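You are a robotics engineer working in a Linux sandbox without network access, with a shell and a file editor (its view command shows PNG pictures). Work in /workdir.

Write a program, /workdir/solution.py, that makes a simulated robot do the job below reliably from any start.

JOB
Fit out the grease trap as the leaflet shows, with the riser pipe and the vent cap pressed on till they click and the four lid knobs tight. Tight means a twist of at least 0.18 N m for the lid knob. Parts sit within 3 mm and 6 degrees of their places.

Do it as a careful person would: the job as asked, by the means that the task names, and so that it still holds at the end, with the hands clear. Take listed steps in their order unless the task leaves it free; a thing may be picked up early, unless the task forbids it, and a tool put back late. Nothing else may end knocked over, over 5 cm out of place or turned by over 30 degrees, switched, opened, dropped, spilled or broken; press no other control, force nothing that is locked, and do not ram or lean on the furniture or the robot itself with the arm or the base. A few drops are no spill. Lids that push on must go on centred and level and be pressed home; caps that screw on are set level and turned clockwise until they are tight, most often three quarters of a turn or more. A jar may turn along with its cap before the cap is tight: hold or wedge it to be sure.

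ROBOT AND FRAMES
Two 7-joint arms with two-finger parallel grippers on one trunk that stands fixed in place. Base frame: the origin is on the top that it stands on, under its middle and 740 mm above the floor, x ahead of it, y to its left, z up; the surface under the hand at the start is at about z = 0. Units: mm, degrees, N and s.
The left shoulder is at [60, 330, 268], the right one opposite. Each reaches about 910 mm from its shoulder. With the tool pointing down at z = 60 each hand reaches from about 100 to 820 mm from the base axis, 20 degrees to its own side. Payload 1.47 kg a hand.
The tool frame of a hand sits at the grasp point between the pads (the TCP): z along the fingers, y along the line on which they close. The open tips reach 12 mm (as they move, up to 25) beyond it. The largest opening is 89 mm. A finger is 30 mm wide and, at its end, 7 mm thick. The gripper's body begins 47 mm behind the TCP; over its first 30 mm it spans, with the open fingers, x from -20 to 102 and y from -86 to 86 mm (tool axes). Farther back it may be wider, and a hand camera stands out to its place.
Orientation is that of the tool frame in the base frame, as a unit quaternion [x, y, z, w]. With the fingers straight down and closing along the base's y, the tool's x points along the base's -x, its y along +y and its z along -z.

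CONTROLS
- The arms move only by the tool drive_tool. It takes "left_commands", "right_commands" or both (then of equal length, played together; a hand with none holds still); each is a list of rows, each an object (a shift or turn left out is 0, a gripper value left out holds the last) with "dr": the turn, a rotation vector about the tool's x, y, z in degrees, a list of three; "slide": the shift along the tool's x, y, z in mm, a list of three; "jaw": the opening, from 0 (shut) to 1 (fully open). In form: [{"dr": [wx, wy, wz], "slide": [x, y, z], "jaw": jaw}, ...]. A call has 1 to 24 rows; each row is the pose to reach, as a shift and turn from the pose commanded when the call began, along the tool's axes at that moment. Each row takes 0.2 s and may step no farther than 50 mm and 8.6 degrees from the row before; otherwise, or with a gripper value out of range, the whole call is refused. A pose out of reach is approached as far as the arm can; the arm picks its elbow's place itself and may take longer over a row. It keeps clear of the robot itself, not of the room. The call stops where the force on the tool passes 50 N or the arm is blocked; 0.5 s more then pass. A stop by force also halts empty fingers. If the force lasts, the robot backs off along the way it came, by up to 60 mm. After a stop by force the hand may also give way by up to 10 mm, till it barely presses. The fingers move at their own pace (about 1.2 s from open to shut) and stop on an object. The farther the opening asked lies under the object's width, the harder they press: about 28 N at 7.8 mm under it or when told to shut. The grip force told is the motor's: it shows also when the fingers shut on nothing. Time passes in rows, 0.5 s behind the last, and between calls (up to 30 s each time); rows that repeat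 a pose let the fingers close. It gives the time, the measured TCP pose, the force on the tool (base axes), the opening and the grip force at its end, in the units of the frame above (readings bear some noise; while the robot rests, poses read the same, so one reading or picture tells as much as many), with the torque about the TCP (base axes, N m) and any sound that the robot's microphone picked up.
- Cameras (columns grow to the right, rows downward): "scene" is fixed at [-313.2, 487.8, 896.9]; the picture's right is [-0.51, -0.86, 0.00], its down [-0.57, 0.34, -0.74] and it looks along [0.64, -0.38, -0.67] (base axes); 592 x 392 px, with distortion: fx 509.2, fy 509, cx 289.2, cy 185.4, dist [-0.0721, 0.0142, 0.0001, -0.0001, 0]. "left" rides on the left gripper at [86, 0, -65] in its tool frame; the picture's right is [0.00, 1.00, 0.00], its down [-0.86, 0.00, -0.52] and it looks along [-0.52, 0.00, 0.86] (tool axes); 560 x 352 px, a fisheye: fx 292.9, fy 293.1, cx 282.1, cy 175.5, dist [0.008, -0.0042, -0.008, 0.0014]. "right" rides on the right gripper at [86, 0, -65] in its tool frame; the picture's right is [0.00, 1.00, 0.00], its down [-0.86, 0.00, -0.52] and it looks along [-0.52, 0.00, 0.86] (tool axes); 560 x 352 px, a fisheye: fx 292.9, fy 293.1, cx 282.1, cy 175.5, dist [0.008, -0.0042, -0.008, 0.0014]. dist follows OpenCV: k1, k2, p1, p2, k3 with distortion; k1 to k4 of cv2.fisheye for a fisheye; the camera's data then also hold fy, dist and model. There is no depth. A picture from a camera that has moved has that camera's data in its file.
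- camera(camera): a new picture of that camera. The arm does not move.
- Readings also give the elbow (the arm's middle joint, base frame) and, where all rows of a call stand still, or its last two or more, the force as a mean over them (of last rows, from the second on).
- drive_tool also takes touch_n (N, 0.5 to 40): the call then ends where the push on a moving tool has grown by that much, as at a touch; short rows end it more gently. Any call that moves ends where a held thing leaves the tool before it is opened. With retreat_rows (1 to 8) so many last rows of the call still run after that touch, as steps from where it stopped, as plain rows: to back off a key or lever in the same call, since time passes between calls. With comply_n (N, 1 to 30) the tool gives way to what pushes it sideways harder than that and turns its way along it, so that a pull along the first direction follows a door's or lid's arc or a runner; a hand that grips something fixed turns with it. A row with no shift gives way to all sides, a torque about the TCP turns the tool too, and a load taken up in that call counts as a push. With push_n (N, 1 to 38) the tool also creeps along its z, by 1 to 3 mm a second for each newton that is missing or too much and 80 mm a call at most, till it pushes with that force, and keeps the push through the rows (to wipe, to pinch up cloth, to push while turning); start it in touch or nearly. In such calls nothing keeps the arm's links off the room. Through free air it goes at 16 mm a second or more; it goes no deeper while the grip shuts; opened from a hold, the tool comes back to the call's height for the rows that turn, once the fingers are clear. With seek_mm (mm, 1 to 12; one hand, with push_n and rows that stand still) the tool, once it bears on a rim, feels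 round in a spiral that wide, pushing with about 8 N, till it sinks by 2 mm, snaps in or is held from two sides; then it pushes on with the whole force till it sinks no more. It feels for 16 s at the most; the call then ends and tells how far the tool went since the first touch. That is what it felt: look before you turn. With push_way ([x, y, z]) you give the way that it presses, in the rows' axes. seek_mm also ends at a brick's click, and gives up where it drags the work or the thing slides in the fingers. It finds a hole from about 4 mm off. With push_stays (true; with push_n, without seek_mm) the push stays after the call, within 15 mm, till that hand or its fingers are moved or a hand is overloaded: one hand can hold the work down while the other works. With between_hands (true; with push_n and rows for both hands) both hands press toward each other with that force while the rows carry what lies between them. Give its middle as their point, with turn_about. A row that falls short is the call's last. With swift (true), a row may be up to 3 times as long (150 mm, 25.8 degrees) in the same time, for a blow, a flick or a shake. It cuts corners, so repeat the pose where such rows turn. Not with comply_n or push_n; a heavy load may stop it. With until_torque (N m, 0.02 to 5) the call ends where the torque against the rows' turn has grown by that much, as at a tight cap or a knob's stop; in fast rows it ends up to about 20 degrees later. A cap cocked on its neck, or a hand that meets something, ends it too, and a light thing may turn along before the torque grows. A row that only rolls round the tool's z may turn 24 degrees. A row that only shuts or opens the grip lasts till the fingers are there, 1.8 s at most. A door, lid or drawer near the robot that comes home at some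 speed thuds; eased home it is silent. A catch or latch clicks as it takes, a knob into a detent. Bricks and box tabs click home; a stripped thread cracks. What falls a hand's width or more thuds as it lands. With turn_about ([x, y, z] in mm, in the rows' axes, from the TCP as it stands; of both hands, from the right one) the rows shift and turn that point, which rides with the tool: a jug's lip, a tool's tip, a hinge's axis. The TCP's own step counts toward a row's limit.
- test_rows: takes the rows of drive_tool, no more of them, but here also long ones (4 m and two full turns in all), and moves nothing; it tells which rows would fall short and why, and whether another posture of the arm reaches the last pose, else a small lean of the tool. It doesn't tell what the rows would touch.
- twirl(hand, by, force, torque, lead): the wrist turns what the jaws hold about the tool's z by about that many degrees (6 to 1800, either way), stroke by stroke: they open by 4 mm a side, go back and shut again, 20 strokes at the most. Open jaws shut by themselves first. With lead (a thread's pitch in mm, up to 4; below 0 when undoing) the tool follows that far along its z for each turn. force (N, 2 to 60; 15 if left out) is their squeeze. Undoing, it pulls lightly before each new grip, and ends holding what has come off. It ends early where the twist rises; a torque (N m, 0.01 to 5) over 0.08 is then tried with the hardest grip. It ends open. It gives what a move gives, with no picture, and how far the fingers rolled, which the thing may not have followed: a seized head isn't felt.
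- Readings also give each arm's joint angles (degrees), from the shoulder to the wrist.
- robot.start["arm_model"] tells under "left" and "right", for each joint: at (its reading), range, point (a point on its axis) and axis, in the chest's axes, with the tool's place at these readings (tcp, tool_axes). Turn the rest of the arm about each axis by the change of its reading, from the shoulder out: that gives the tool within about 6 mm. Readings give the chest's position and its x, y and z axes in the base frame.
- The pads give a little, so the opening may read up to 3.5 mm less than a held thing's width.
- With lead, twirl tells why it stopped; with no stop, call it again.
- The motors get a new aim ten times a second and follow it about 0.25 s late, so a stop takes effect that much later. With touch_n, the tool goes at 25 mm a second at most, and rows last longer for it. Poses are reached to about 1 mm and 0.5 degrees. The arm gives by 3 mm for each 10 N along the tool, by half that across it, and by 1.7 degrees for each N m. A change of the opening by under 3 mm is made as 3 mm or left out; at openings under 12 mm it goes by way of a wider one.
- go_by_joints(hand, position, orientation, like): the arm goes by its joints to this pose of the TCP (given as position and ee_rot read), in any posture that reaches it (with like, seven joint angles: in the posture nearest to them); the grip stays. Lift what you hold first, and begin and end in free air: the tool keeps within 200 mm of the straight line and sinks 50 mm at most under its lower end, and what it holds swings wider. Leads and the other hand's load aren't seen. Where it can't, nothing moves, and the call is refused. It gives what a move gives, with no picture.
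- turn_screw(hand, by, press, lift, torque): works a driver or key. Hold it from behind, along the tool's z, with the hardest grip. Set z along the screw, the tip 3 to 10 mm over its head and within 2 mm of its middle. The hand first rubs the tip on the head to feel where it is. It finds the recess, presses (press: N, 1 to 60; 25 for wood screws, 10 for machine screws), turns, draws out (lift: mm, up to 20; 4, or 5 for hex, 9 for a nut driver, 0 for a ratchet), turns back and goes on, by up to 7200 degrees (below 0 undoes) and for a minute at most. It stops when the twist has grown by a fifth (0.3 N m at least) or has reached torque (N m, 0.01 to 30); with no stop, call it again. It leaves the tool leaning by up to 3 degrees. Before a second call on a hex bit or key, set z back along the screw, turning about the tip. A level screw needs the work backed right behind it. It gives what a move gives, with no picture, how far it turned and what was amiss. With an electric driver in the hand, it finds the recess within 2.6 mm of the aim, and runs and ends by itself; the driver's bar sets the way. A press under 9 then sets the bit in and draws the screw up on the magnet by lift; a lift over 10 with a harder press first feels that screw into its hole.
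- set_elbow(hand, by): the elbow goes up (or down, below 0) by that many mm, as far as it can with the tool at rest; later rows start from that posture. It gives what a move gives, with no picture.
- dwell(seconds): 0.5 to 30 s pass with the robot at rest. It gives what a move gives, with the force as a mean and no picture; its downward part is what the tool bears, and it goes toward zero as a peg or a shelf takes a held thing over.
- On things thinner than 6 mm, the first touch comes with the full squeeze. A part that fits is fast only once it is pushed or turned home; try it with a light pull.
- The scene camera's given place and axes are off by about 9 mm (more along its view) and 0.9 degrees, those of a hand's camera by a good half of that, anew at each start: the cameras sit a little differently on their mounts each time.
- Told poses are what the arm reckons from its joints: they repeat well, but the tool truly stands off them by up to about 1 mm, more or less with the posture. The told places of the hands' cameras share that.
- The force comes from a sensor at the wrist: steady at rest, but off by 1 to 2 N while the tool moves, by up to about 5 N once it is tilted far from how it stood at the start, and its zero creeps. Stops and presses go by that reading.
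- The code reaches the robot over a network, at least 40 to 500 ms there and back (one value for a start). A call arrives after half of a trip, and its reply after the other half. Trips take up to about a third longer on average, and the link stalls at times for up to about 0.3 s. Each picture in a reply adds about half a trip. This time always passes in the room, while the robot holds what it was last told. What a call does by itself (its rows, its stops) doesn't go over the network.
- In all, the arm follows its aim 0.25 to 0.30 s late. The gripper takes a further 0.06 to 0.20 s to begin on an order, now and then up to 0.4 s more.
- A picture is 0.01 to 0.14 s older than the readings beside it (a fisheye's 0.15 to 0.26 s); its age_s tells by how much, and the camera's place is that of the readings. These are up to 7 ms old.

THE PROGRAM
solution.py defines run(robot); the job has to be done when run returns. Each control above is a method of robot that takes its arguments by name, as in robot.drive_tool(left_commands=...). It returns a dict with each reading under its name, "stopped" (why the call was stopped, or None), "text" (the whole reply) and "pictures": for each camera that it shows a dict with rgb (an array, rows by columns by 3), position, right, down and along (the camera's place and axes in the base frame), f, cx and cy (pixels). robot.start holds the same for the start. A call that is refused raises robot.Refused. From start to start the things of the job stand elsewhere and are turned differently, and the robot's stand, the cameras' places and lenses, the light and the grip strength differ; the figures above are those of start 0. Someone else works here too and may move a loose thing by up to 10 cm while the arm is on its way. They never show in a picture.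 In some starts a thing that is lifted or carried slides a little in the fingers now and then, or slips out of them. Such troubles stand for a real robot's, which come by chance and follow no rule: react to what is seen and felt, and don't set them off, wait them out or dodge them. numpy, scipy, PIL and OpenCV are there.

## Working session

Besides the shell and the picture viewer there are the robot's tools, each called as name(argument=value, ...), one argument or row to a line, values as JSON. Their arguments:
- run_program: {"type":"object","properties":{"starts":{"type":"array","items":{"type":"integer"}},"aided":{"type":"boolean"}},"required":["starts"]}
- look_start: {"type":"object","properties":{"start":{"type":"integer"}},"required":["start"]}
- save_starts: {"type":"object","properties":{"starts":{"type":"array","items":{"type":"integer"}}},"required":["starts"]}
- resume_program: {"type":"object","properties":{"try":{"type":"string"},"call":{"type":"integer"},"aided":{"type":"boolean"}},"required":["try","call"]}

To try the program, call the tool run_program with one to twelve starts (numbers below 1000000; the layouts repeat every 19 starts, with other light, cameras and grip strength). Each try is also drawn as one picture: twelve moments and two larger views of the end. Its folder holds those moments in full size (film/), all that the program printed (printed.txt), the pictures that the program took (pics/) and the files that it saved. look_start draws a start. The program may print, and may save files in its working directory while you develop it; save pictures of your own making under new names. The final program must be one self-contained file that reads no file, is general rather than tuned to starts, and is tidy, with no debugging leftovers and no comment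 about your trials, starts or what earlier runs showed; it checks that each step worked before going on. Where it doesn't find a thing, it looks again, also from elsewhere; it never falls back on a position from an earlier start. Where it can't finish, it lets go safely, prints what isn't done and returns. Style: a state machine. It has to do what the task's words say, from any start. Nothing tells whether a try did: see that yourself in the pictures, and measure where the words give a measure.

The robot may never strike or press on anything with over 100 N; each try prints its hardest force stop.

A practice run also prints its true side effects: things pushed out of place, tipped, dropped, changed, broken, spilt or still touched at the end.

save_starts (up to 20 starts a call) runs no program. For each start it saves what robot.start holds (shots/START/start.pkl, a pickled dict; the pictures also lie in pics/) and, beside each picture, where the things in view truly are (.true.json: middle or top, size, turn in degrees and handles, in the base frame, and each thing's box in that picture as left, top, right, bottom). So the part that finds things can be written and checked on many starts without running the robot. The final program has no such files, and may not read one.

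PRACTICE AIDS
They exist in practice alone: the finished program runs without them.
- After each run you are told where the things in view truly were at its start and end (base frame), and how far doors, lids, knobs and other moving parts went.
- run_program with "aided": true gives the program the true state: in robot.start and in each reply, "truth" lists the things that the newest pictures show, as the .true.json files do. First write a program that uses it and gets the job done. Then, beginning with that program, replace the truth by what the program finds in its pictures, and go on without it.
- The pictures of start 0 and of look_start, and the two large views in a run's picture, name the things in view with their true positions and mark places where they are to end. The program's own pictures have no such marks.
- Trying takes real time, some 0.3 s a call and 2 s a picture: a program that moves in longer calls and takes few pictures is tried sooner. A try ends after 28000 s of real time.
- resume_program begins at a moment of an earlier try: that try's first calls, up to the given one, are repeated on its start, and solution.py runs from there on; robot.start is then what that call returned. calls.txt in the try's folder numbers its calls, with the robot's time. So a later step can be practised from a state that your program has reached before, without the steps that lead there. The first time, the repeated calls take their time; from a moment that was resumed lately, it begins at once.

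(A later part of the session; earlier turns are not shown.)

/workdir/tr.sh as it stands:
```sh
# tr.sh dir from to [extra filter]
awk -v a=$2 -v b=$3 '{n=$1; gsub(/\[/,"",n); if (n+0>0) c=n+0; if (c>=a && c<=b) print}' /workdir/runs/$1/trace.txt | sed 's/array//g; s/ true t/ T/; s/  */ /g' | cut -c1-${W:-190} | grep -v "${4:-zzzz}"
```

run_program(
  starts=[59,62,73,65,68,69,71,72,75,58,80,79],
  aided=true,
)

```text
start 59: the program ran to its end; ended at 1815 s after 587 calls; force stops 0; side effects: none; picture: runs/023_start59/film.png
truly, at the start (base frame, mm): grease trap tank middle [285.0, -210.0, 67.0], turned -90.0 degrees; inlet baffle middle [347.0, 195.0, 59.0], turned -78.0 degrees; outlet baffle middle [357.0, 146.0, 57.0], turned -78.0 degrees; strainer basket middle [380.0, 59.0, 59.0], turned -78.0 degrees; trap lid middle [262.0, -589.0, 38.0], turned -3.0 degrees; riser pipe middle [137.0, -68.0, 19.0], turned -81.0 degrees; lid knob middle [298.0, 23.0, 18.0], turned -172.0 degrees; lid knob middle [174.0, 112.0, 18.0], turned 48.0 degrees; lid knob middle [166.0, 270.0, 10.0], turned 96.0 degrees; lid knob middle [45.0, 228.0, 10.0], turned -79.0 degrees; vent cap middle [271.0, 81.0, 18.0], turned 56.0 degrees; leaflet middle [557.0, -232.0, 133.0], turned -89.0 degrees; trap parts board middle [305.0, 100.0, 17.0], turned -78.0 degrees; trap lid board middle [276.0, -558.0, 9.0], turned -89.0 degrees
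truly, at the end (base frame, mm): grease trap tank middle [285.0, -210.0, 67.0], turned -90.0 degrees; trap lid middle [284.0, -209.0, 138.0], turned -90.0 degrees; lid knob middle [200.0, -310.0, 131.0], turned 103.0 degrees; lid knob middle [200.0, -110.0, 131.0], turned -96.0 degrees; lid knob middle [370.0, -310.0, 131.0], turned -8.0 degrees; lid knob middle [370.0, -110.0, 131.0], turned -161.0 degrees; vent cap middle [284.0, -299.0, 134.0], turned 27.0 degrees; orange work t-shirt middle [262.0, -818.0, 44.0], its own corners (two of the hem, then the upper outer ends) [[270.0, -912.0, 3.0], [244.0, -808.0, 2.0], [391.0, -899.0, 12.0], [202.0, -887.0, 1.0]], the middle of its top edge [294.0, -708.0, 5.0], 12% lying open
truly, parts that move: tile snapper lever turns from 0 (shut) to 55 (open) degrees: -0 at the start, -0 to -0 on the way, -0 at the end; snapper wheel stem slides from 0 (shut) to 4 (open) mm: -0 at the start, -0 to -0 on the way, -0 at the end; snapper scoring wheel turns from 0 (shut) to 360 (open) degrees: 0 at the start, 0 to 0 on the way, 0 at the end; snapper scoring carriage slides from 0 (shut) to 270 (open) mm: 0 at the start, 0 to 0 on the way, 0 at the end
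The grease trap is fitted out.

start 62: the program ran to its end; ended at 1675 s after 575 calls; force stops 0; side effects: none; picture: runs/023_start62/film.png
truly, at the start (base frame, mm): grease trap tank middle [285.0, -210.0, 67.0], turned -90.0 degrees; inlet baffle middle [347.0, 195.0, 59.0], turned -78.0 degrees; outlet baffle middle [357.0, 146.0, 57.0], turned -78.0 degrees; strainer basket middle [380.0, 59.0, 59.0], turned -78.0 degrees; trap lid middle [219.0, -584.0, 37.0], turned 1.0 degrees; riser pipe middle [114.0, 180.0, 23.0], turned 55.0 degrees; lid knob middle [179.0, 59.0, 18.0], turned 82.0 degrees; lid knob middle [214.0, 205.0, 18.0], turned 18.0 degrees; lid knob middle [18.0, -96.0, 10.0], turned 42.0 degrees; lid knob middle [182.0, 300.0, 10.0], turned 166.0 degrees; vent cap middle [247.0, 97.0, 18.0], turned -78.0 degrees; trap lid board middle [286.0, -541.0, 9.0], turned -82.0 degrees; leaflet middle [553.0, -210.0, 133.0], turned -90.0 degrees; trap parts board middle [305.0, 100.0, 17.0], turned -78.0 degrees; orange work t-shirt middle [262.0, -818.0, 44.0], its own corners (two of the hem, then the upper outer ends) [[270.0, -912.0, 3.0], [244.0, -808.0, 2.0], [391.0, -899.0, 12.0], [202.0, -887.0, 1.0]], the middle of its top edge [294.0, -708.0, 5.0], 12% lying open
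truly, at the end (base frame, mm): grease trap tank middle [285.0, -210.0, 67.0], turned -90.0 degrees; trap lid middle [285.0, -211.0, 138.0], turned -90.0 degrees; lid knob middle [200.0, -310.0, 131.0], turned -80.0 degrees; lid knob middle [200.0, -110.0, 131.0], turned -136.0 degrees; lid knob middle [370.0, -110.0, 131.0], turned -139.0 degrees; lid knob middle [370.0, -310.0, 131.0], turned 48.0 degrees; vent cap middle [285.0, -301.0, 134.0], turned -167.0 degrees; orange work t-shirt middle [262.0, -818.0, 44.0], its own corners (two of the hem, then the upper outer ends) [[270.0, -912.0, 3.0], [244.0, -808.0, 2.0], [391.0, -899.0, 12.0], [202.0, -887.0, 1.0]], the middle of its top edge [294.0, -708.0, 5.0], 12% lying open
truly, parts that move: tile snapper lever turns from 0 (shut) to 55 (open) degrees: -0 at the start, -0 to -0 on the way, -0 at the end; snapper wheel stem slides from 0 (shut) to 4 (open) mm: -0 at the start, -0 to -0 on the way, -0 at the end; snapper scoring wheel turns from 0 (shut) to 360 (open) degrees: 0 at the start, 0 to 0 on the way, 0 at the end; snapper scoring carriage slides from 0 (shut) to 270 (open) mm: 0 at the start, 0 to 0 on the way, 0 at the end
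A view was left out: there is no clear way for the left hand
The grease trap is fitted out.

start 73: the program ran to its end; ended at 1819 s after 607 calls; force stops 0; side effects: none; picture: runs/023_start73/film.png
truly, at the start (base frame, mm): grease trap tank middle [285.0, -210.0, 67.0], turned -90.0 degrees; inlet baffle middle [347.0, 195.0, 59.0], turned -78.0 degrees; outlet baffle middle [357.0, 146.0, 57.0], turned -78.0 degrees; strainer basket middle [380.0, 59.0, 59.0], turned -78.0 degrees; trap lid middle [235.0, -556.0, 38.0], turned -166.0 degrees; riser pipe middle [217.0, 277.0, 19.0], turned -43.0 degrees; lid knob middle [359.0, 297.0, 10.0], turned -157.0 degrees; lid knob middle [95.0, 236.0, 10.0], turned 111.0 degrees; lid knob middle [262.0, -28.0, 18.0], turned -132.0 degrees; lid knob middle [135.0, -68.0, 10.0], turned 12.0 degrees; vent cap middle [273.0, 73.0, 18.0], turned -160.0 degrees; leaflet middle [553.0, -210.0, 133.0], turned -90.0 degrees; trap parts board middle [305.0, 100.0, 17.0], turned -78.0 degrees; trap lid board middle [265.0, -541.0, 9.0], turned -80.0 degrees
truly, at the end (base frame, mm): grease trap tank middle [285.0, -210.0, 67.0], turned -90.0 degrees; trap lid middle [286.0, -211.0, 138.0], turned -90.0 degrees; lid knob middle [200.0, -310.0, 131.0], turned 59.0 degrees; lid knob middle [370.0, -110.0, 131.0], turned -2.0 degrees; lid knob middle [370.0, -310.0, 131.0], turned -114.0 degrees; lid knob middle [200.0, -110.0, 131.0], turned 91.0 degrees; vent cap middle [286.0, -301.0, 134.0], turned 110.0 degrees; orange work t-shirt middle [262.0, -818.0, 44.0], its own corners (two of the hem, then the upper outer ends) [[270.0, -912.0, 3.0], [244.0, -808.0, 2.0], [391.0, -899.0, 12.0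], [202.0, -887.0, 1.0]], the middle of its top edge [294.0, -708.0, 5.0], 12% lying open
truly, parts that move: tile snapper lever turns from 0 (shut) to 55 (open) degrees: -0 at the start, -0 to -0 on the way, -0 at the end; snapper scoring carriage slides from 0 (shut) to 270 (open) mm: 0 at the start, 0 to 0 on the way, 0 at the end
Setback in PICK: there is no clear way for the right hand
Setback in PICK: there is no clear way for the right hand
Setback in PICK: the riser is no longer where it was
Setback in SET_DOWN: there is no clear way for the right hand
Setback in PICK: the right hand was stopped on its way down: the pose is out of reach
The grease trap is fitted out.

start 65: the program ran to its end; ended at 1929 s after 659 calls; force stops 0; side effects: none; picture: runs/023_start65/film.png
truly, at the start (base frame, mm): grease trap tank middle [335.0, -160.0, 67.0], turned -90.0 degrees; inlet baffle middle [397.0, 245.0, 59.0], turned -78.0 degrees; outlet baffle middle [407.0, 196.0, 57.0], turned -78.0 degrees; strainer basket middle [460.0, 112.0, 59.0], turned -175.0 degrees; trap lid middle [328.0, -492.0, 38.0], turned 4.0 degrees; riser pipe middle [327.0, 38.0, 27.0], turned -46.0 degrees; lid knob middle [434.0, 366.0, 10.0], turned 58.0 degrees; lid knob middle [16.0, 128.0, 10.0], turned -112.0 degrees; lid knob middle [259.0, 218.0, 18.0], turned 103.0 degrees; lid knob middle [339.0, 317.0, 10.0], turned -110.0 degrees; vent cap middle [332.0, 116.0, 18.0], turned 7.0 degrees; trap parts board middle [355.0, 150.0, 17.0], turned -78.0 degrees; leaflet middle [612.0, -161.0, 133.0], turned -88.0 degrees
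truly, at the end (base frame, mm): grease trap tank middle [335.0, -160.0, 67.0], turned -90.0 degrees; trap lid middle [336.0, -161.0, 138.0], turned -90.0 degrees; lid knob middle [420.0, -260.0, 131.0], turned -165.0 degrees; lid knob middle [420.0, -60.0, 131.0], turned 144.0 degrees; vent cap middle [336.0, -251.0, 134.0], turned -9.0 degrees
truly, parts that move: tile snapper lever turns from 0 (shut) to 55 (open) degrees: -0 at the start, -0 to -0 on the way, -0 at the end; snapper wheel stem slides from 0 (shut) to 4 (open) mm: -0 at the start, -0 to -0 on the way, -0 at the end; snapper scoring wheel turns from 0 (shut) to 360 (open) degrees: 0 at the start, 0 to 0 on the way, 0 at the end; snapper scoring carriage slides from 0 (shut) to 270 (open) mm: 0 at the start, 0 to 0 on the way, 0 at the end
Setback in SET_DOWN: the riser slipped out of the fingers
Setback in PICK: the riser slipped out of the fingers
Setback in PRESS: the riser did not click
A view was left out: there is no clear way for the left hand
The grease trap is fitted out.

start 68: the program ran to its end; ended at 1580 s after 576 calls; force stops 0; side effects: none; picture: runs/023_start68/film.png
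truly, at the start (base frame, mm): grease trap tank middle [335.0, -210.0, 67.0], turned -90.0 degrees; inlet baffle middle [397.0, 195.0, 59.0], turned -78.0 degrees; outlet baffle middle [407.0, 146.0, 57.0], turned -78.0 degrees; strainer basket middle [430.0, 59.0, 59.0], turned -78.0 degrees; trap lid middle [297.0, -555.0, 38.0], turned -172.0 degrees; riser pipe middle [96.0, -65.0, 19.0], turned 99.0 degrees; lid knob middle [463.0, -67.0, 10.0], turned -26.0 degrees; lid knob middle [497.0, 279.0, 10.0], turned -15.0 degrees; lid knob middle [187.0, 253.0, 10.0], turned -10.0 degrees; lid knob middle [105.0, 174.0, 10.0], turned -178.0 degrees; vent cap middle [305.0, 60.0, 18.0], turned -90.0 degrees; trap parts board middle [355.0, 100.0, 17.0], turned -78.0 degrees; leaflet middle [603.0, -210.0, 133.0], turned -90.0 degrees; trap lid board middle [310.0, -520.0, 9.0], turned -80.0 degrees
truly, at the end (base frame, mm): grease trap tank middle [335.0, -210.0, 67.0], turned -90.0 degrees; trap lid middle [336.0, -211.0, 138.0], turned -90.0 degrees; lid knob middle [250.0, -110.0, 131.0], turned 32.0 degrees; lid knob middle [250.0, -310.0, 131.0], turned 158.0 degrees; lid knob middle [420.0, -310.0, 131.0], turned -172.0 degrees; lid knob middle [420.0, -110.0, 131.0], turned 135.0 degrees; vent cap middle [336.0, -301.0, 134.0], turned -164.0 degrees
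The grease trap is fitted out.

start 69: the program ran to its end; ended at 1521 s after 550 calls; force stops 0; side effects: none; picture: runs/023_start69/film.png
truly, at the start (base frame, mm): grease trap tank middle [310.0, -92.0, 67.0], turned 179.0 degrees; inlet baffle middle [397.0, 345.0, 59.0], turned -78.0 degrees; outlet baffle middle [407.0, 296.0, 57.0], turned -78.0 degrees; strainer basket middle [431.0, 209.0, 59.0], turned -78.0 degrees; trap lid middle [332.0, -424.0, 38.0], turned -174.0 degrees; riser pipe middle [271.0, 298.0, 27.0], turned -49.0 degrees; lid knob middle [206.0, 309.0, 18.0], turned -70.0 degrees; lid knob middle [433.0, 76.0, 10.0], turned 161.0 degrees; lid knob middle [348.0, 72.0, 10.0], turned 2.0 degrees; lid knob middle [373.0, 445.0, 10.0], turned -100.0 degrees; vent cap middle [297.0, 247.0, 18.0], turned -78.0 degrees; trap parts board middle [356.0, 250.0, 17.0], turned -78.0 degrees; leaflet middle [603.0, -60.0, 133.0], turned -90.0 degrees; trap lid board middle [363.0, -419.0, 9.0], turned -90.0 degrees
truly, at the end (base frame, mm): grease trap tank middle [310.0, -92.0, 67.0], turned 179.0 degrees; trap lid middle [310.0, -92.0, 138.0], turned 179.0 degrees; lid knob middle [212.0, -5.0, 131.0], turned -162.0 degrees; lid knob middle [412.0, -9.0, 131.0], turned 72.0 degrees; lid knob middle [408.0, -179.0, 131.0], turned 58.0 degrees; lid knob middle [208.0, -175.0, 131.0], turned -161.0 degrees; vent cap middle [220.0, -90.0, 134.0], turned -156.0 degrees
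truly, parts that move: tile snapper lever turns from 0 (shut) to 55 (open) degrees: -0 at the start, -0 to -0 on the way, -0 at the end
The grease trap is fitted out.

start 71: the program ran to its end; ended at 1541 s after 542 calls; force stops 0; side effects: none; picture: runs/023_start71/film.png
truly, at the start (base frame, mm): grease trap tank middle [335.0, -10.0, 67.0], turned -90.0 degrees; inlet baffle middle [394.0, 398.0, 59.0], turned -79.0 degrees; outlet baffle middle [404.0, 349.0, 57.0], turned -79.0 degrees; strainer basket middle [475.0, 283.0, 59.0], turned -88.0 degrees; trap lid middle [295.0, -374.0, 38.0], turned -171.0 degrees; riser pipe middle [305.0, 207.0, 27.0], turned -88.0 degrees; lid knob middle [455.0, 526.0, 10.0], turned -25.0 degrees; lid knob middle [251.0, 182.0, 18.0], turned 99.0 degrees; lid knob middle [157.0, 468.0, 10.0], turned 97.0 degrees; lid knob middle [250.0, 389.0, 18.0], turned -177.0 degrees; vent cap middle [287.0, 295.0, 18.0], turned -156.0 degrees; leaflet middle [612.0, -11.0, 133.0], turned -88.0 degrees; trap parts board middle [352.0, 303.0, 17.0], turned -79.0 degrees
truly, at the end (base frame, mm): grease trap tank middle [335.0, -10.0, 67.0], turned -90.0 degrees; trap lid middle [335.0, -11.0, 138.0], turned -90.0 degrees; lid knob middle [420.0, -110.0, 131.0], turned -88.0 degrees; lid knob middle [250.0, 90.0, 131.0], turned 111.0 degrees; vent cap middle [334.0, -101.0, 134.0], turned 161.0 degrees
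truly, parts that move: tile snapper lever turns from 0 (shut) to 55 (open) degrees: -0 at the start, -0 to -0 on the way, -0 at the end; green trial tile slides from 0 (shut) to 4 (open) mm: 0 at the start, 0 to 0 on the way, 0 at the end; snapper wheel stem slides from 0 (shut) to 4 (open) mm: -0 at the start, -0 to -0 on the way, -0 at the end; snapper scoring wheel turns from 0 (shut) to 360 (open) degrees: 0 at the start, 0 to 0 on the way, 0 at the end; snapper scoring carriage slides from 0 (shut) to 270 (open) mm: 0 at the start, 0 to 0 on the way, 0 at the end
The grease trap is fitted out.

start 72: the program ran to its end; ended at 3368 s after 1638 calls; force stops 0; side effects: trap riser on the floor; picture: runs/023_start72/film.png
truly, at the start (base frame, mm): grease trap tank middle [335.0, -160.0, 67.0], turned -90.0 degrees; inlet baffle middle [397.0, 245.0, 59.0], turned -78.0 degrees; outlet baffle middle [407.0, 196.0, 57.0], turned -78.0 degrees; strainer basket middle [430.0, 109.0, 59.0], turned -78.0 degrees; trap lid middle [313.0, -496.0, 38.0], turned -4.0 degrees; riser pipe middle [316.0, 23.0, 27.0], turned -163.0 degrees; lid knob middle [336.0, 364.0, 10.0], turned -114.0 degrees; lid knob middle [194.0, 216.0, 18.0], turned 143.0 degrees; lid knob middle [42.0, 199.0, 10.0], turned 56.0 degrees; lid knob middle [283.0, 356.0, 10.0], turned -131.0 degrees; vent cap middle [297.0, 147.0, 18.0], turned -78.0 degrees; leaflet middle [605.0, -172.0, 133.0], turned -91.0 degrees; trap parts board middle [355.0, 150.0, 17.0], turned -78.0 degrees
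truly, at the end (base frame, mm): grease trap tank middle [335.0, -160.0, 67.0], turned -90.0 degrees; inlet baffle middle [397.0, 245.0, 59.0], turned -78.0 degrees; outlet baffle middle [407.0, 196.0, 57.0], turned -78.0 degrees; strainer basket middle [430.0, 109.0, 59.0], turned -78.0 degrees; trap lid middle [313.0, -496.0, 38.0], turned -4.0 degrees; riser pipe middle [437.0, -1383.0, -721.0], turned -5.0 degrees; lid knob middle [336.0, 364.0, 10.0], turned -114.0 degrees; lid knob middle [194.0, 216.0, 18.0], turned 143.0 degrees; lid knob middle [42.0, 199.0, 10.0], turned 56.0 degrees; lid knob middle [283.0, 356.0, 10.0], turned -131.0 degrees; vent cap middle [297.0, 147.0, 18.0], turned -78.0 degrees
truly, parts that move: tile snapper lever turns from 0 (shut) to 55 (open) degrees: -0 at the start, -0 to -0 on the way, -0 at the end; snapper scoring wheel turns from 0 (shut) to 360 (open) degrees: 0 at the start, 0 to 0 on the way, 0 at the end; green trial tile slides from 0 (shut) to 4 (open) mm: 0 at the start, 0 to 0 on the way, 0 at the end; cream trial tile slides from 0 (shut) to 4 (open) mm: 0 at the start, 0 to 0 on the way, 0 at the end; snapper wheel stem slides from 0 (shut) to 4 (open) mm: -0 at the start, -0 to -0 on the way, -0 at the end
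Setback in SET_DOWN: the right hand was stopped on its way: stopped (right hand): the held thing left the tool; the commanded pose is now the measured one
Setback in RECOVER: the riser slipped out of the fingers
A view was left out: there is no clear way for the left hand
A view was left out: there is no clear way for the left hand
A view was left out: there is no clear way for the left hand
A view was left out: there is no clear way for the right hand
A view was left out: there is no clear way for the left hand
A view was left out: there is no clear way for the left hand
A view was left out: there is no clear way for the left hand
A view was left out: there is no clear way for the left hand
Setback in LOCATE: the riser is nowhere to be seen
A view was left out: there is no clear way for the left hand
Setback in LOCATE: the riser is nowhere to be seen
A view was left out: there is no clear way for the left hand
Setback in LOCATE: the riser is nowhere to be seen
A view was left out: there is no clear way for the right hand
A view was left out: there is no clear way for the right hand
Setback in LOCATE: the riser is nowhere to be seen
Setback in LOCATE: the riser is nowhere to be seen
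Setback in LOCATE: the riser is nowhere to be seen
Setback in LOCATE: the riser is nowhere to be seen
Not done: riser, inlet baffle, outlet baffle, basket, lid, knob, knob, knob, knob, cap

start 75: the program ran to its end; ended at 1746 s after 636 calls; force stops 0; side effects: none; picture: runs/023_start75/film.png
truly, at the start (base frame, mm): grease trap tank middle [335.0, -160.0, 67.0], turned -90.0 degrees; inlet baffle middle [397.0, 245.0, 59.0], turned -78.0 degrees; outlet baffle middle [407.0, 196.0, 57.0], turned -78.0 degrees; strainer basket middle [430.0, 109.0, 59.0], turned -78.0 degrees; trap lid middle [344.0, -492.0, 38.0], turned 109.0 degrees; riser pipe middle [249.0, 52.0, 27.0], turned 151.0 degrees; lid knob middle [126.0, -2.0, 10.0], turned -157.0 degrees; lid knob middle [271.0, 196.0, 18.0], turned -34.0 degrees; lid knob middle [430.0, 378.0, 10.0], turned -48.0 degrees; lid knob middle [243.0, 249.0, 18.0], turned 100.0 degrees; vent cap middle [321.0, 106.0, 18.0], turned 126.0 degrees; leaflet middle [603.0, -160.0, 133.0], turned -90.0 degrees; trap parts board middle [355.0, 150.0, 17.0], turned -78.0 degrees
truly, at the end (base frame, mm): grease trap tank middle [335.0, -160.0, 67.0], turned -90.0 degrees; trap lid middle [336.0, -161.0, 138.0], turned -90.0 degrees; lid knob middle [420.0, -60.0, 131.0], turned 3.0 degrees; lid knob middle [420.0, -260.0, 131.0], turned -107.0 degrees; lid knob middle [250.0, -260.0, 131.0], turned 118.0 degrees; lid knob middle [250.0, -60.0, 131.0], turned 27.0 degrees; vent cap middle [336.0, -251.0, 134.0], turned 166.0 degrees
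truly, parts that move: tile snapper lever turns from 0 (shut) to 55 (open) degrees: -0 at the start, -0 to -0 on the way, -0 at the end
Setback in INSERT: the left hand was stopped on its way: stopped (left hand): the held thing left the tool; the commanded pose is now the measured one
Setback in RECOVER: the riser slipped out of the fingers
The grease trap is fitted out.

start 58: the program ran to its end; ended at 1637 s after 554 calls; force stops 0; side effects: none; picture: runs/023_start58/film.png
truly, at the start (base frame, mm): grease trap tank middle [335.0, 240.0, 67.0], turned -90.0 degrees; inlet baffle middle [396.0, 645.0, 59.0], turned -78.0 degrees; outlet baffle middle [407.0, 596.0, 57.0], turned -78.0 degrees; strainer basket middle [430.0, 509.0, 59.0], turned -78.0 degrees; trap lid middle [286.0, -107.0, 38.0], turned -24.0 degrees; riser pipe middle [256.0, 762.0, 19.0], turned 91.0 degrees; lid knob middle [35.0, 551.0, 10.0], turned 61.0 degrees; lid knob middle [153.0, 724.0, 10.0], turned 64.0 degrees; lid knob middle [274.0, 499.0, 18.0], turned -71.0 degrees; lid knob middle [287.0, 701.0, 10.0], turned -167.0 degrees; vent cap middle [280.0, 571.0, 18.0], turned -93.0 degrees; trap lid board middle [344.0, -72.0, 9.0], turned -85.0 degrees; leaflet middle [613.0, 207.0, 133.0], turned -91.0 degrees; trap parts board middle [355.0, 550.0, 17.0], turned -78.0 degrees
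truly, at the end (base frame, mm): grease trap tank middle [335.0, 240.0, 67.0], turned -90.0 degrees; trap lid middle [334.0, 239.0, 138.0], turned -90.0 degrees; lid knob middle [420.0, 140.0, 131.0], turned 157.0 degrees; lid knob middle [420.0, 340.0, 131.0], turned -27.0 degrees; lid knob middle [250.0, 340.0, 131.0], turned 172.0 degrees; lid knob middle [250.0, 140.0, 131.0], turned 87.0 degrees; vent cap middle [334.0, 149.0, 134.0], turned 176.0 degrees
truly, parts that move: cream trial tile slides from 0 (shut) to 4 (open) mm: 0 at the start, 0 to 0 on the way, 0 at the end; green trial tile slides from 0 (shut) to 4 (open) mm: 0 at the start, 0 to 0 on the way, 0 at the end; brown flat box right side turns from 90 (shut) to 0 (open) degrees: 0 at the start, 0 to 0 on the way, 0 at the end; tile snapper lever turns from 0 (shut) to 55 (open) degrees: -0 at the start, -0 to -0 on the way, -0 at the end
Setback in PRESS: the riser did not click
The grease trap is fitted out.

start 80: the program ran to its end; ended at 2188 s after 1175 calls; force stops 0; side effects: none; picture: runs/023_start80/film.png
truly, at the start (base frame, mm): grease trap tank middle [285.0, -210.0, 67.0], turned -90.0 degrees; inlet baffle middle [347.0, 195.0, 59.0], turned -78.0 degrees; outlet baffle middle [357.0, 146.0, 57.0], turned -78.0 degrees; strainer basket middle [380.0, 59.0, 59.0], turned -78.0 degrees; trap lid middle [275.0, -533.0, 38.0], turned -132.0 degrees; riser pipe middle [418.0, -74.0, 19.0], turned -4.0 degrees; lid knob middle [210.0, -37.0, 18.0], turned -16.0 degrees; lid knob middle [75.0, 228.0, 10.0], turned 94.0 degrees; lid knob middle [233.0, 279.0, 10.0], turned -134.0 degrees; lid knob middle [36.0, -116.0, 10.0], turned -44.0 degrees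; vent cap middle [242.0, 93.0, 18.0], turned -84.0 degrees; leaflet middle [560.0, -213.0, 133.0], turned -90.0 degrees; trap lid board middle [304.0, -512.0, 9.0], turned -82.0 degrees; trap parts board middle [305.0, 100.0, 17.0], turned -78.0 degrees
truly, at the end (base frame, mm): grease trap tank middle [285.0, -210.0, 67.0], turned -90.0 degrees; inlet baffle middle [284.0, -165.0, 62.0], turned -90.0 degrees; outlet baffle middle [348.0, 94.0, 52.0], turned -75.0 degrees; strainer basket middle [382.0, 54.0, 59.0], turned -75.0 degrees; trap lid middle [275.0, -533.0, 38.0], turned -132.0 degrees; riser pipe middle [285.0, -300.0, 80.0], turned 61.0 degrees; lid knob middle [210.0, -37.0, 18.0], turned -16.0 degrees; lid knob middle [75.0, 228.0, 10.0], turned 94.0 degrees; lid knob middle [233.0, 279.0, 10.0], turned -134.0 degrees; lid knob middle [36.0, -116.0, 10.0], turned -44.0 degrees; vent cap middle [242.0, 93.0, 18.0], turned -84.0 degrees; orange work t-shirt middle [262.0, -818.0, 44.0], its own corners (two of the hem, then the upper outer ends) [[270.0, -912.0, 3.0], [244.0, -808.0, 2.0], [391.0, -899.0, 12.0], [202.0, -887.0, 1.0]], the middle of its top edge [294.0, -708.0, 5.0], 12% lying open
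truly, parts that move: tile snapper lever turns from 0 (shut) to 55 (open) degrees: -0 at the start, -0 to -0 on the way, -0 at the end; snapper wheel stem slides from 0 (shut) to 4 (open) mm: -0 at the start, -0 to -0 on the way, -0 at the end; snapper scoring wheel turns from 0 (shut) to 360 (open) degrees: 0 at the start, 0 to 0 on the way, 0 at the end; snapper scoring carriage slides from 0 (shut) to 270 (open) mm: 0 at the start, 0 to 0 on the way, 0 at the end; green trial tile slides from 0 (shut) to 4 (open) mm: 0 at the start, 0 to 0 on the way, 0 at the end; cream trial tile slides from 0 (shut) to 4 (open) mm: 0 at the start, 0 to 0 on the way, 0 at the end
Setback in INSERT: the left hand was stopped on its way: stopped (left hand): the held thing left the tool; the commanded pose is now the measured one
Setback in RECOVER: the outlet baffle slipped out of the fingers
Setback in LOCATE: the outlet baffle is nowhere to be seen
Setback in LOCATE: the outlet baffle is nowhere to be seen
Setback in LOCATE: the outlet baffle is nowhere to be seen
Setback in LOCATE: the outlet baffle is nowhere to be seen
Setback in LOCATE: the outlet baffle is nowhere to be seen
Setback in LOCATE: the outlet baffle is nowhere to be seen
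Setback in LOCATE: the outlet baffle is nowhere to be seen
Not done: outlet baffle, basket, lid, knob, knob, knob, knob, cap

start 79: the program ran to its end; ended at 1672 s after 604 calls; force stops 0; side effects: none; picture: runs/023_start79/film.png
truly, at the start (base frame, mm): grease trap tank middle [335.0, -160.0, 67.0], turned -90.0 degrees; inlet baffle middle [396.0, 245.0, 59.0], turned -78.0 degrees; outlet baffle middle [407.0, 196.0, 57.0], turned -78.0 degrees; strainer basket middle [212.0, 300.0, 55.0], turned 61.0 degrees; trap lid middle [308.0, -507.0, 38.0], turned 87.0 degrees; riser pipe middle [478.0, 150.0, 27.0], turned -122.0 degrees; lid knob middle [322.0, 375.0, 10.0], turned 112.0 degrees; lid knob middle [233.0, 181.0, 18.0], turned 117.0 degrees; lid knob middle [457.0, 76.0, 18.0], turned 52.0 degrees; lid knob middle [338.0, 22.0, 18.0], turned -6.0 degrees; vent cap middle [304.0, 102.0, 18.0], turned -31.0 degrees; leaflet middle [607.0, -167.0, 133.0], turned -91.0 degrees; trap parts board middle [355.0, 150.0, 17.0], turned -78.0 degrees; snapper wheel stem middle [928.0, -275.0, 169.0], slid to -0.0 (shut 0.0, open 4.0); tile snapper lever middle [887.0, -592.0, 291.0], turned to -0.0 degrees (shut 0.0, open 55.0); trap lid board middle [324.0, -494.0, 9.0], turned -87.0 degrees
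truly, at the end (base frame, mm): grease trap tank middle [335.0, -160.0, 67.0], turned -90.0 degrees; trap lid middle [336.0, -161.0, 138.0], turned -90.0 degrees; lid knob middle [420.0, -60.0, 131.0], turned 94.0 degrees; lid knob middle [250.0, -60.0, 131.0], turned 99.0 degrees; lid knob middle [250.0, -260.0, 131.0], turned -21.0 degrees; lid knob middle [420.0, -260.0, 131.0], turned 68.0 degrees; vent cap middle [336.0, -251.0, 134.0], turned -56.0 degrees
truly, parts that move: snapper wheel stem slides from 0 (shut) to 4 (open) mm: -0 at the start, -0 to -0 on the way, -0 at the end; tile snapper lever turns from 0 (shut) to 55 (open) degrees: -0 at the start, -0 to -0 on the way, -0 at the end; snapper scoring carriage slides from 0 (shut) to 270 (open) mm: 0 at the start, 0 to 0 on the way, 0 at the end
Setback in PICK: the riser is no longer where it was
A view was left out: there is no clear way for the right hand
The grease trap is fitted out.
```

```bash
cd /workdir; for s in 72 75 80 65; do echo "== $s"; grep -n -m2 -B9 -A6 -E "slipped" runs/023_start$s/trace.txt | sed 's/array//g; s/ true t/ T/; s/  */ /g' | cut -c1-200 | head -42; done
```

```text
== 72
21-[59 t139 cpu52] PLAN riser
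22- plan right lean -75 w 37 cost 18.4 (4.5 4.4) op 56 48 spot [ 556. -708. 0.] tilt 0
23-[59 t139 cpu76] PICK riser
24- 64 refit riser (0.42, 1.0, 1.8) at [315.5 24.6 27.3] t90.0 err [-0.5 1.6 0.3] T92
25- 64 way riser (2.0, (6.0)) at [315.5 24.6 27.3] t90.0 err [-0.5 1.6 0.3] T92
26- 67 gripped right 35.6 
27-[69 t186 cpu76] SET_DOWN riser
28-Setback in SET_DOWN: the right hand was stopped on its way: stopped (right hand): the held thing left the tool; the commanded pose is now the measured one
29-[72 t194 cpu76] RECOVER riser
30:Setback in RECOVER: the riser slipped out of the fingers
31-[72 t194 cpu76] RECOVER riser
32-[72 t194 cpu76] LOCATE riser
33- 79 inspect riser [(0.0, 0.01)] at [ 561.7 -705.5 26. ] t0.5 err [124.7 677.5 747. ] T92
34- 88 inspect riser [(0.07, 0.28), (0.07, 0.27), (0.0, 0.02)] at [ 341.7 -738.6 26. ] t180.0 err [-95.3 644.4 747. ] T92
35- 141 way riser (0.5, (0.5)) at [ -11.8 -313.2 -0.8] t174.5 err [-448.8 1069.8 720.2] T92
36- 147 inspect riser [(0.02, 0.17)] at [ -4.8 -310.6 -0.8] t174.5 err [-441.8 1072.4 720.2] T92
== 75
35-[93 t218 cpu72] PLAN riser
36- plan left lean 0 w 37 cost 3.8 (1.7 2.1) op 56 48 seat [ 335. -250. 60.] tilt 0
37-[93 t218 cpu72] PICK riser
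38- 98 refit riser (0.59, 0.65, 0.5) at [604.7 288.4 26.3] t0.2 err [1.7 0.4 0.3] T0
39- 98 way riser (1.1, (5.1)) at [604.7 288.4 26.3] t0.2 err [1.7 0.4 0.3] T0
40- 101 gripped left 37.2 
41-[103 t240 cpu72] INSERT riser
42-Setback in INSERT: the left hand was stopped on its way: stopped (left hand): the held thing left the tool; the commanded pose is now the measured one
43-[104 t241 cpu72] RECOVER riser
44:Setback in RECOVER: the riser slipped out of the fingers
45-[104 t241 cpu72] RECOVER riser
46-[104 t241 cpu72] LOCATE riser
47- 110 inspect riser [(0.14, 0.21), (0.14, 0.23), (0.0, 0.05)] at [619.3 88.5 19.3] t90.0 err [13.3 1.5 0.3] T92
48- 119 inspect riser [(0.48, 0.55), (0.1, 0.13), (0.0, 0.07)] at [606.5 87.5 19.3] t90.0 err [0.5 0.5 0.3] T92
49- 119 way riser (0.1, (0.1)) at [606.5 87.5 19.3] t90.0 err [0.5 0.5 0.3] T92
50- 126 inspect riser [(0.37, 0.46), (0.06, 0.11), (0.25, 0.46)] at [607.1 87.6 19.3] t90.0 err [1.1 0.6 0.3] T92
== 80
92- 197 inspect outlet baffle [(0.61, 0.69), (0.41, 0.69)] at [356.8 146.1 57. ] t0.0 err [-0.2 0.1 0. ] T0 dyaw 0.2
93-[197 t434 cpu89] PLAN outlet baffle
94- plan left lean 0 w 12 cost 10.6 (0.9 8.1) op 31 19 seat [ 285. -260. 13.] tilt 0
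95-[197 t434 cpu90] PICK outlet baffle
96- 202 refit outlet baffle (0.7, 1.0, 1.3) at [356.9 147.2 57. ] t0.0 err [-0.1 1.2 0. ] T0 dyaw 0.0
97- 205 gripped left 12.2 
98-[207 t460 cpu90] INSERT outlet baffle
99-Setback in INSERT: the left hand was stopped on its way: stopped (left hand): the held thing left the tool; the commanded pose is now the measured one
100-[208 t462 cpu90] RECOVER outlet baffle
101:Setback in RECOVER: the outlet baffle slipped out of the fingers
102-[208 t462 cpu90] RECOVER outlet baffle
103-[208 t462 cpu90] LOCATE outlet baffle
104- 214 inspect outlet baffle [(0.0, 0.09)] at [362.1 130.2 49. ] t0.2 err [14.1 36.2 -3. ] T27 dyaw 2.7
105- 223 inspect outlet baffle [(0.0, 0.1)] at [368.5 131.5 49. ] t0.2 err [20.5 37.5 -3. ] T27 dyaw 1.7
106- 284 inspect outlet baffle [(0.05, 0.16), (0.0, 0.18)] at [ 630.3 -819.1 49. ] t0.0 err [ 282.3 -913.1 -3. ] T27 dyaw 66.8
107- 293 inspect outlet baffle [(0.0, 0.27)] at [ 686.5 -683.9 49. ] t0.0 err [ 338.5 -777.9 -3. ] T27 dyaw 75.0
== 65
32- 86 way riser (3.0, (7.0)) at [ 134.7 -119.5 18.5] t89.9 err [-0.3 0.5 -0.5] T92
33-[86 t222 cpu83] PLAN riser
34- plan left lean -75 w 37 cost 18.7 (5.1 4.2) op 56 48 spot [604. 288. 0.] tilt 0
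35-[86 t222 cpu106] PICK riser
36- 91 refit riser (0.46, 1.0, 1.1) at [ 135.3 -118.9 18.5] t89.9 err [ 0.3 1.1 -0.5] T92
37- 91 way riser (2.0, (6.0)) at [ 135.3 -118.9 18.5] t89.9 err [ 0.3 1.1 -0.5] T92
38- 94 gripped left 35.7 
39-[96 t268 cpu106] SET_DOWN riser
40- 100 load riser [(0.53, [-3.4, 0.6, -0.2, -0.0, -0.0, 0.0]), (0.74, [-4.3, 0.6, 2.2, -0.0, 2.9, 0.0])] at [603.3 287.4 206.1] t3.0 err [-0.7 0.4 0.1] T2
41:Setback in SET_DOWN: the riser slipped out of the fingers
42-[101 t280 cpu107] RECOVER riser
43-[102 t282 cpu107] LOCATE riser
44- 109 inspect riser [(0.4, 0.59), (0.13, 0.21), (0.02, 0.05), (0.0, 0.01)] at [576. 191.9 26. ] t180.0
45- 109 way riser (1.0, (1.0)) at [576. 191.9 26. ] t180.0
46- 115 inspect riser [(0.43, 0.52), (0.07, 0.14), (0.02, 0.04), (0.26, 0.52)] at [576.1 191.9 26. ] t180.0
47- 115 way riser (0.0, (1.0)) at [576.1 191.9 26. ] t180.0
--
70-[160 t428 cpu129] LOCATE riser
71- 166 inspect riser [(0.34, 0.51), (0.09, 0.16), (0.03, 0.07), (0.25, 0.5)] at [604.5 216.4 26. ] t0.0 err [-0.5 0.4 0. ] T0
72- 166 way riser (0.0, (4.0)) at [604.5 216.4 26. ] t0.0 err [-0.5 0.4 0. ] T0
73-[166 t444 cpu131] PLAN riser
74- plan left lean 0 w 37 cost 4.0 (1.8 2.1) op 56 48 seat [ 335. -250. 60.] tilt 0
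75-[166 t444 cpu131] PICK riser
76- 171 refit riser (0.6, 0.78, 0.4) at [604.9 216.5 26. ] t0.0 err [-0.1 0.5 0. ] T0
77- 171 way riser (1.0, (5.0)) at [604.9 216.5 26. ] t0.0 err [-0.1 0.5 0. ] T0
78- 174 gripped left 36.0 
79:Setback in PICK: the riser slipped out of the fingers
80-[176 t471 cpu131] RECOVER riser
81-[176 t471 cpu131] LOCATE riser
82- 182 inspect riser [(0.37, 0.53), (0.09, 0.17), (0.07, 0.14), (0.26, 0.53)] at [604. 216.1 26. ] t0.0 err [0. 0.1 0. ] T0
83- 182 way riser (0.0, (0.0)) at [604. 216.1 26. ] t0.0 err [0. 0.1 0. ] T0
84-[182 t483 cpu133] PLAN riser
85- plan left lean 0 w 37 cost 4.1 (1.9 2.1) op 56 48 seat [ 335. -250. 60.] tilt 0
```

```bash
cd /workdir && python3 q1.py 023_start72 66 73 | cut -c1-330; python3 q1.py 023_start75 100 105| cut -c1-330; python3 q1.py 023_start80 204 209| cut -c1-330; python3 q1.py 023_start65 93 102| cut -c1-330;  python3 q1.py 023_start65 173 177| cut -c1-330; python3 q1.py 019_start23 67 75| cut -c1-330
```

```text
66 drive_tool right {'touch_n': 4.0, 'rows': (4, {'slide': [10.0, -10.3, 37.2], 'dr': [-0.0, -0.0, -0.0]})} t 180.2 [304.4, 43.0, 45.1] [51.0, 16.0, 13.0, 131.0, -39.0, 41.0, -10.0] F [-0.4, 0.3, 0.1] op 56.0 right joints allow a turn about the tool's z of: [190.0, -170.0]
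67 drive_tool right {'rows': (1, {'jaw': 0.0})} t 181.9 [304.3, 42.8, 45.1] [51.0, 16.0, 13.0, 131.0, -39.0, 41.0, -10.0] F [-0.6, 0.3, 0.4] op 35.6 right joints allow a turn about the tool's z of: [190.0, -170.0]
68 drive_tool right {'touch_n': 18, 'rows': (4, {'slide': [-7.5, 7.8, -28.0], 'dr': [0.0, 0.0, 0.0]})} t 183.9 [304.5, 42.8, 75.3] [50.0, 12.0, 15.0, 131.0, -35.0, 44.0, -14.0] F [-0.6, 0.2, -0.2] op 35.6 right joints allow a turn about the tool's z of: [190.0, -160.0]
69 drive_tool right {'rows': (5, {'slide': [-36.8, 38.0, -137.2], 'dr': [0.0, 0.0, 0.0]})} t 185.8 [304.4, 42.9, 223.1] [49.0, -3.0, 17.0, 123.0, -22.0, 64.0, -28.0] F [-0.2, -0.1, -0.2] op 35.6 right joints allow a turn about the tool's z of: [200.0, -140.0]
70 go_by_joints right {'to': [548.0, -0.0, 586.0]} t 189.0 [548.5, -0.4, 586.1] [38.0, 5.0, 8.0, 70.0, -33.0, 72.0, 9.0] F [-0.1, 0.5, -0.3] op 35.6 
71 go_by_joints right {'to': [690.0, -349.0, 376.0]} t 191.3 [689.3, -349.4, 375.5] [11.0, 25.0, 5.0, 73.0, -50.0, 84.0, 66.0] F [-0.4, 0.3, -0.2] op 35.6 
72 go_by_joints right {'to': [565.0, -692.0, 232.0]} t 193.7 [568.5, -687.0, 232.9] [-11.0, 44.0, -2.0, 75.0, -67.0, 95.0, 122.0] F [0.0, -0.7, -0.1] op 0.0 heard: thud | stopped (right hand): the held thing left the tool; the commanded pose is now the measured one
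73 go_by_joints right {'to': [458.0, -665.0, 638.0]} t 196.7 [458.5, -664.2, 637.9] [-8.0, 5.0, -6.0, 70.0, -67.0, 95.0, 123.0] F [-0.3, 0.4, 0.0] op 0.0 heard: thud, thud
[(72, 'thud'), (73, 'thud, thud')]
100 drive_tool left {'touch_n': 4.0, 'rows': (5, {'slide': [0.2, 0.0, 47.4], 'dr': [0.0, -0.0, -0.0]})} t 234.6 [604.7, 288.1, 44.3] [6.0, 29.0, -1.0, 111.0, 1.0, 40.0, 156.0] F [-0.3, 0.3, 0.1] op 55.9 left joints allow a turn about the tool's z of: [360.0, -50.0]
101 drive_tool left {'rows': (1, {'jaw': 0.0})} t 236.1 [604.6, 288.2, 44.3] [6.0, 29.0, -1.0, 111.0, 1.0, 40.0, 156.0] F [-0.4, 0.4, 0.6] op 37.2 left joints allow a turn about the tool's z of: [360.0, -50.0]
102 drive_tool left {'touch_n': 18, 'rows': (4, {'slide': [-0.1, -0.0, -30.0], 'dr': [0.0, 0.0, 0.0]})} t 237.9 [604.1, 287.8, 74.5] [6.0, 25.0, -2.0, 110.0, 1.0, 44.0, 156.0] F [-0.3, 0.3, -0.4] op 37.2 left joints allow a turn about the tool's z of: [360.0, -50.0]
103 drive_tool left {'rows': (5, {'slide': [-0.6, -0.1, -154.8], 'dr': [0.0, 0.0, 0.0]})} t 239.6 [604.2, 288.6, 229.1] [7.0, 14.0, -3.0, 99.0, 1.0, 67.0, 156.0] F [-0.3, 0.0, -0.5] op 37.2 left joints allow a turn about the tool's z of: [340.0, -20.0]
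104 go_by_joints left {'to': [259.0, -90.0, 472.0]} t 241.3 [483.7, 20.2, 360.7] [35.0, 9.0, 1.0, 84.0, 0.0, 86.0, 156.0] F [-7.3, -7.4, 5.5] op 0.0 heard: thud | stopped (left hand): the held thing left the tool; the commanded pose is now the measured one
105 go_by_joints left {'to': [491.0, 10.0, 175.0]} t 246.0 [491.4, 9.9, 174.2] [35.0, 16.0, 1.0, 106.0, -0.0, 58.0, -23.0] F [-0.3, 0.1, 0.1] op 0.0 
[(104, 'thud'), (215, 'snap'), (624, 'snap')]
204 drive_tool left {'touch_n': 4.0, 'rows': (4, {'slide': [0.0, 0.0, 33.6], 'dr': [-0.0, 0.0, -0.0]})} t 454.9 [356.6, 147.2, 114.6] [34.0, -13.0, -2.0, 151.0, -1.0, 42.0, -136.0] F [-0.6, 0.1, 0.2] op 30.7 left joints allow a turn about the tool's z of: [40.0, -360.0]
205 drive_tool left {'rows': (1, {'jaw': 0.0})} t 456.4 [356.6, 147.2, 114.6] [34.0, -13.0, -2.0, 151.0, -1.0, 42.0, -136.0] F [-1.2, 0.1, 1.1] op 12.2 left joints allow a turn about the tool's z of: [40.0, -360.0]
206 drive_tool left {'touch_n': 18, 'rows': (4, {'slide': [0.0, 0.0, -30.0], 'dr': [0.0, 0.0, 0.0]})} t 458.3 [356.9, 147.6, 145.3] [34.0, -17.0, -2.0, 149.0, -1.0, 48.0, -136.0] F [-0.6, 0.5, -0.9] op 12.2 left joints allow a turn about the tool's z of: [40.0, -360.0]
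207 drive_tool left {'rows': (5, {'slide': [-0.0, 0.0, -147.0], 'dr': [0.0, 0.0, 0.0]})} t 460.1 [356.7, 147.0, 292.1] [32.0, -25.0, -1.0, 131.0, -0.0, 75.0, -136.0] F [-0.3, 0.2, -1.1] op 12.2 left joints allow a turn about the tool's z of: [110.0, -360.0]
208 go_by_joints left {'to': [285.0, -260.0, 292.0]} t 461.6 [362.5, 132.0, 298.4] [32.0, -23.0, 1.0, 128.0, 1.0, 75.0, -128.0] F [-0.9, -0.3, 0.0] op 0.0 heard: thud | stopped (left hand): the held thing left the tool; the commanded pose is now the measured one
209 go_by_joints left {'to': [365.0, 120.0, 188.0]} t 464.6 [364.9, 120.5, 187.9] [34.0, -16.0, 0.0, 141.0, 0.0, 56.0, -56.0] F [-0.3, 0.5, 0.0] op 0.0 
[(148, 'snap'), (208, 'thud')]
93 drive_tool left {'touch_n': 4.0, 'rows': (4, {'slide': [9.9, 10.3, 37.2], 'dr': [-0.0, -0.0, -0.0]})} t 263.1 [139.9, -97.2, 36.8] [69.0, 12.0, 7.0, 142.0, 48.0, 22.0, 124.0] F [0.3, 0.3, 0.2] op 56.1 left joints allow a turn about the tool's z of: [360.0, -50.0]
94 drive_tool left {'rows': (1, {'jaw': 0.0})} t 264.6 [139.9, -97.1, 36.9] [69.0, 12.0, 7.0, 142.0, 48.0, 22.0, 124.0] F [0.4, 0.3, 0.5] op 35.7 left joints allow a turn about the tool's z of: [360.0, -50.0]
95 drive_tool left {'touch_n': 18, 'rows': (4, {'slide': [-7.4, -7.8, -28.0], 'dr': [0.0, 0.0, 0.0]})} t 266.6 [140.3, -97.2, 66.4] [70.0, 6.0, 6.0, 143.0, 42.0, 26.0, 130.0] F [0.2, 0.0, -0.1] op 35.7 left joints allow a turn about the tool's z of: [310.0, -40.0]
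96 drive_tool left {'rows': (5, {'slide': [-38.7, -40.3, -145.5], 'dr': [0.0, 0.0, 0.0]})} t 268.4 [140.5, -97.2, 223.0] [66.0, -13.0, 5.0, 135.0, 26.0, 51.0, 148.0] F [0.3, 0.0, -0.4] op 35.7 left joints allow a turn about the tool's z of: [360.0, -30.0]
97 go_by_joints left {'to': [321.0, -131.0, 525.0]} t 271.1 [321.7, -131.3, 524.9] [45.0, -10.0, 3.0, 95.0, 34.0, 66.0, 78.0] F [-0.6, -0.3, -0.4] op 35.7 
98 go_by_joints left {'to': [609.0, 306.0, 232.0]} t 276.2 [609.0, 306.6, 232.2] [-22.0, 46.0, 2.0, 71.0, 57.0, 112.0, -128.0] F [-0.4, -0.7, 0.1] op 35.4 
99 dwell right {'seconds': 0.5} t 277.4 [57.6, -837.0, 438.5] [-146.0, 14.0, 54.0, 75.0, 12.0, 95.0, -1.0] F [-1.0, 0.5, -0.5] op 88.7 
100 camera left {'camera': 'left'} t None None 0 F None op None taken
101 drive_tool left {'touch_n': 6.0, 'rows': (8, {'slide': [-148.9, -0.6, 40.2], 'dr': [0.0, -2.9, -0.0]})} t 280.4 [608.6, 306.1, 181.1] [-20.0, 50.0, -0.0, 72.0, 56.0, 109.0, -133.0] F [-0.2, -0.4, 0.6] op 0.0 left joints allow a turn about the tool's z of: [40.0, -310.0] | heard: thud | stopped in row 3 (left hand): the held 
102 drive_tool left {'rows': (2, {'slide': [48.9, 0.0, -14.0], 'dr': [0.0, 0.0, 0.0]})} t 281.6 [608.6, 305.8, 232.7] [-21.0, 46.0, 0.0, 71.0, 57.0, 112.0, -129.0] F [-0.4, -0.4, 0.2] op 0.0 left joints allow a turn about the tool's z of: [50.0, -310.0]
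[(101, 'thud'), (176, 'thud'), (232, 'snap'), (648, 'snap')]
173 drive_tool left {'touch_n': 4.0, 'rows': (5, {'slide': [0.0, 0.0, 47.3], 'dr': [-0.0, -0.0, -0.0]})} t 465.7 [604.8, 216.9, 44.7] [12.0, 30.0, -0.0, 108.0, 0.0, 42.0, 160.0] F [0.1, -0.5, 0.2] op 56.1 left joints allow a turn about the tool's z of: [360.0, -50.0]
174 drive_tool left {'rows': (1, {'jaw': 0.0})} t 467.2 [604.7, 217.0, 44.4] [12.0, 30.0, -0.0, 108.0, 0.0, 42.0, 160.0] F [0.0, -0.5, 0.6] op 36.0 left joints allow a turn about the tool's z of: [360.0, -50.0]
175 drive_tool left {'touch_n': 18, 'rows': (4, {'slide': [0.0, 0.0, -30.0], 'dr': [0.0, 0.0, 0.0]})} t 469.1 [604.6, 216.3, 74.7] [12.0, 27.0, -1.0, 107.0, 0.0, 46.0, 160.0] F [0.0, -0.5, -0.5] op 36.0 left joints allow a turn about the tool's z of: [360.0, -50.0]
176 drive_tool left {'rows': (5, {'slide': [0.0, 0.0, -155.0], 'dr': [0.0, 0.0, 0.0]})} t 470.9 [604.7, 216.4, 229.1] [13.0, 17.0, -2.0, 96.0, 0.0, 68.0, 160.0] F [-0.4, -0.8, -0.1] op 0.0 left joints allow a turn about the tool's z of: [360.0, -20.0] | heard: thud | stopped in row 5 (left hand): the held thing left the tool; th
177 go_by_joints left {'to': [599.0, 212.0, 175.0]} t 477.4 [599.4, 212.4, 175.2] [11.0, 18.0, 2.0, 102.0, -1.0, 59.0, -107.0] F [-0.2, -0.5, -0.2] op 0.0 
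[(101, 'thud'), (176, 'thud'), (232, 'snap'), (648, 'snap')]
67 drive_tool right {'touch_n': 4.0, 'rows': (5, {'slide': [-10.7, 0.0, 40.0], 'dr': [0.0, -0.0, -0.0]})} t 172.8 [418.2, -58.4, 37.7] [42.0, 21.0, -1.0, 122.0, -13.0, 48.0, 146.0] F [0.3, -0.3, 0.5] op 48.0 right joints allow a turn about the tool's z of: [30.0, -350.0]
68 drive_tool right {'rows': (1, {'jaw': 0.0})} t 174.5 [418.2, -58.3, 38.1] [42.0, 21.0, -1.0, 122.0, -13.0, 48.0, 146.0] F [0.0, -0.3, 0.9] op 40.0 right joints allow a turn about the tool's z of: [30.0, -350.0]
69 drive_tool right {'touch_n': 18, 'rows': (4, {'slide': [7.8, 0.0, -29.0], 'dr': [0.0, 0.0, 0.0]})} t 176.5 [418.6, -58.4, 68.1] [42.0, 18.0, -1.0, 122.0, -12.0, 52.0, 145.0] F [-0.1, -0.5, 0.0] op 40.0 right joints allow a turn about the tool's z of: [30.0, -350.0]
70 drive_tool right {'rows': (5, {'slide': [40.2, 0.0, -150.1], 'dr': [0.0, 0.0, 0.0]})} t 178.3 [418.2, -58.7, 223.2] [42.0, 5.0, 0.0, 111.0, -11.0, 76.0, 141.0] F [0.2, -0.9, -0.1] op 40.0 right joints allow a turn about the tool's z of: [30.0, -310.0]
71 go_by_joints right {'to': [563.0, 108.0, 223.0]} t 181.1 [563.5, 107.8, 223.3] [43.0, 31.0, 1.0, 78.0, -13.0, 60.0, 50.0] F [0.2, -0.3, -0.6] op 40.0 
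72 dwell right {'seconds': 0.5} t 182.4 [563.2, 107.6, 223.2] [43.0, 31.0, 1.0, 78.0, -13.0, 60.0, 50.0] F [0.1, 0.0, -0.1] op 40.0 
73 camera right {'camera': 'right'} t None None 0 F None op None taken
74 drive_tool right {'touch_n': 6.0, 'rows': (8, {'slide': [-40.7, -0.2, 153.3], 'dr': [-0.0, 2.2, -0.0]})} t 189.4 [563.0, 107.3, 78.6] [45.0, 40.0, -1.0, 90.0, -17.0, 39.0, 56.0] F [0.3, -0.2, 0.2] op 0.0 right joints allow a turn about the tool's z of: [160.0, -250.0] | stopped in row 8 (right hand): the held thing left the t
75 drive_tool right {'rows': (5, {'slide': [42.4, 0.0, -138.2], 'dr': [0.0, 0.0, 0.0]})} t 191.2 [563.1, 106.8, 223.2] [44.0, 30.0, 0.0, 81.0, -14.0, 57.0, 51.0] F [0.1, -0.5, -0.4] op 0.0 right joints allow a turn about the tool's z of: [150.0, -240.0]
[(150, 'snap')]
```

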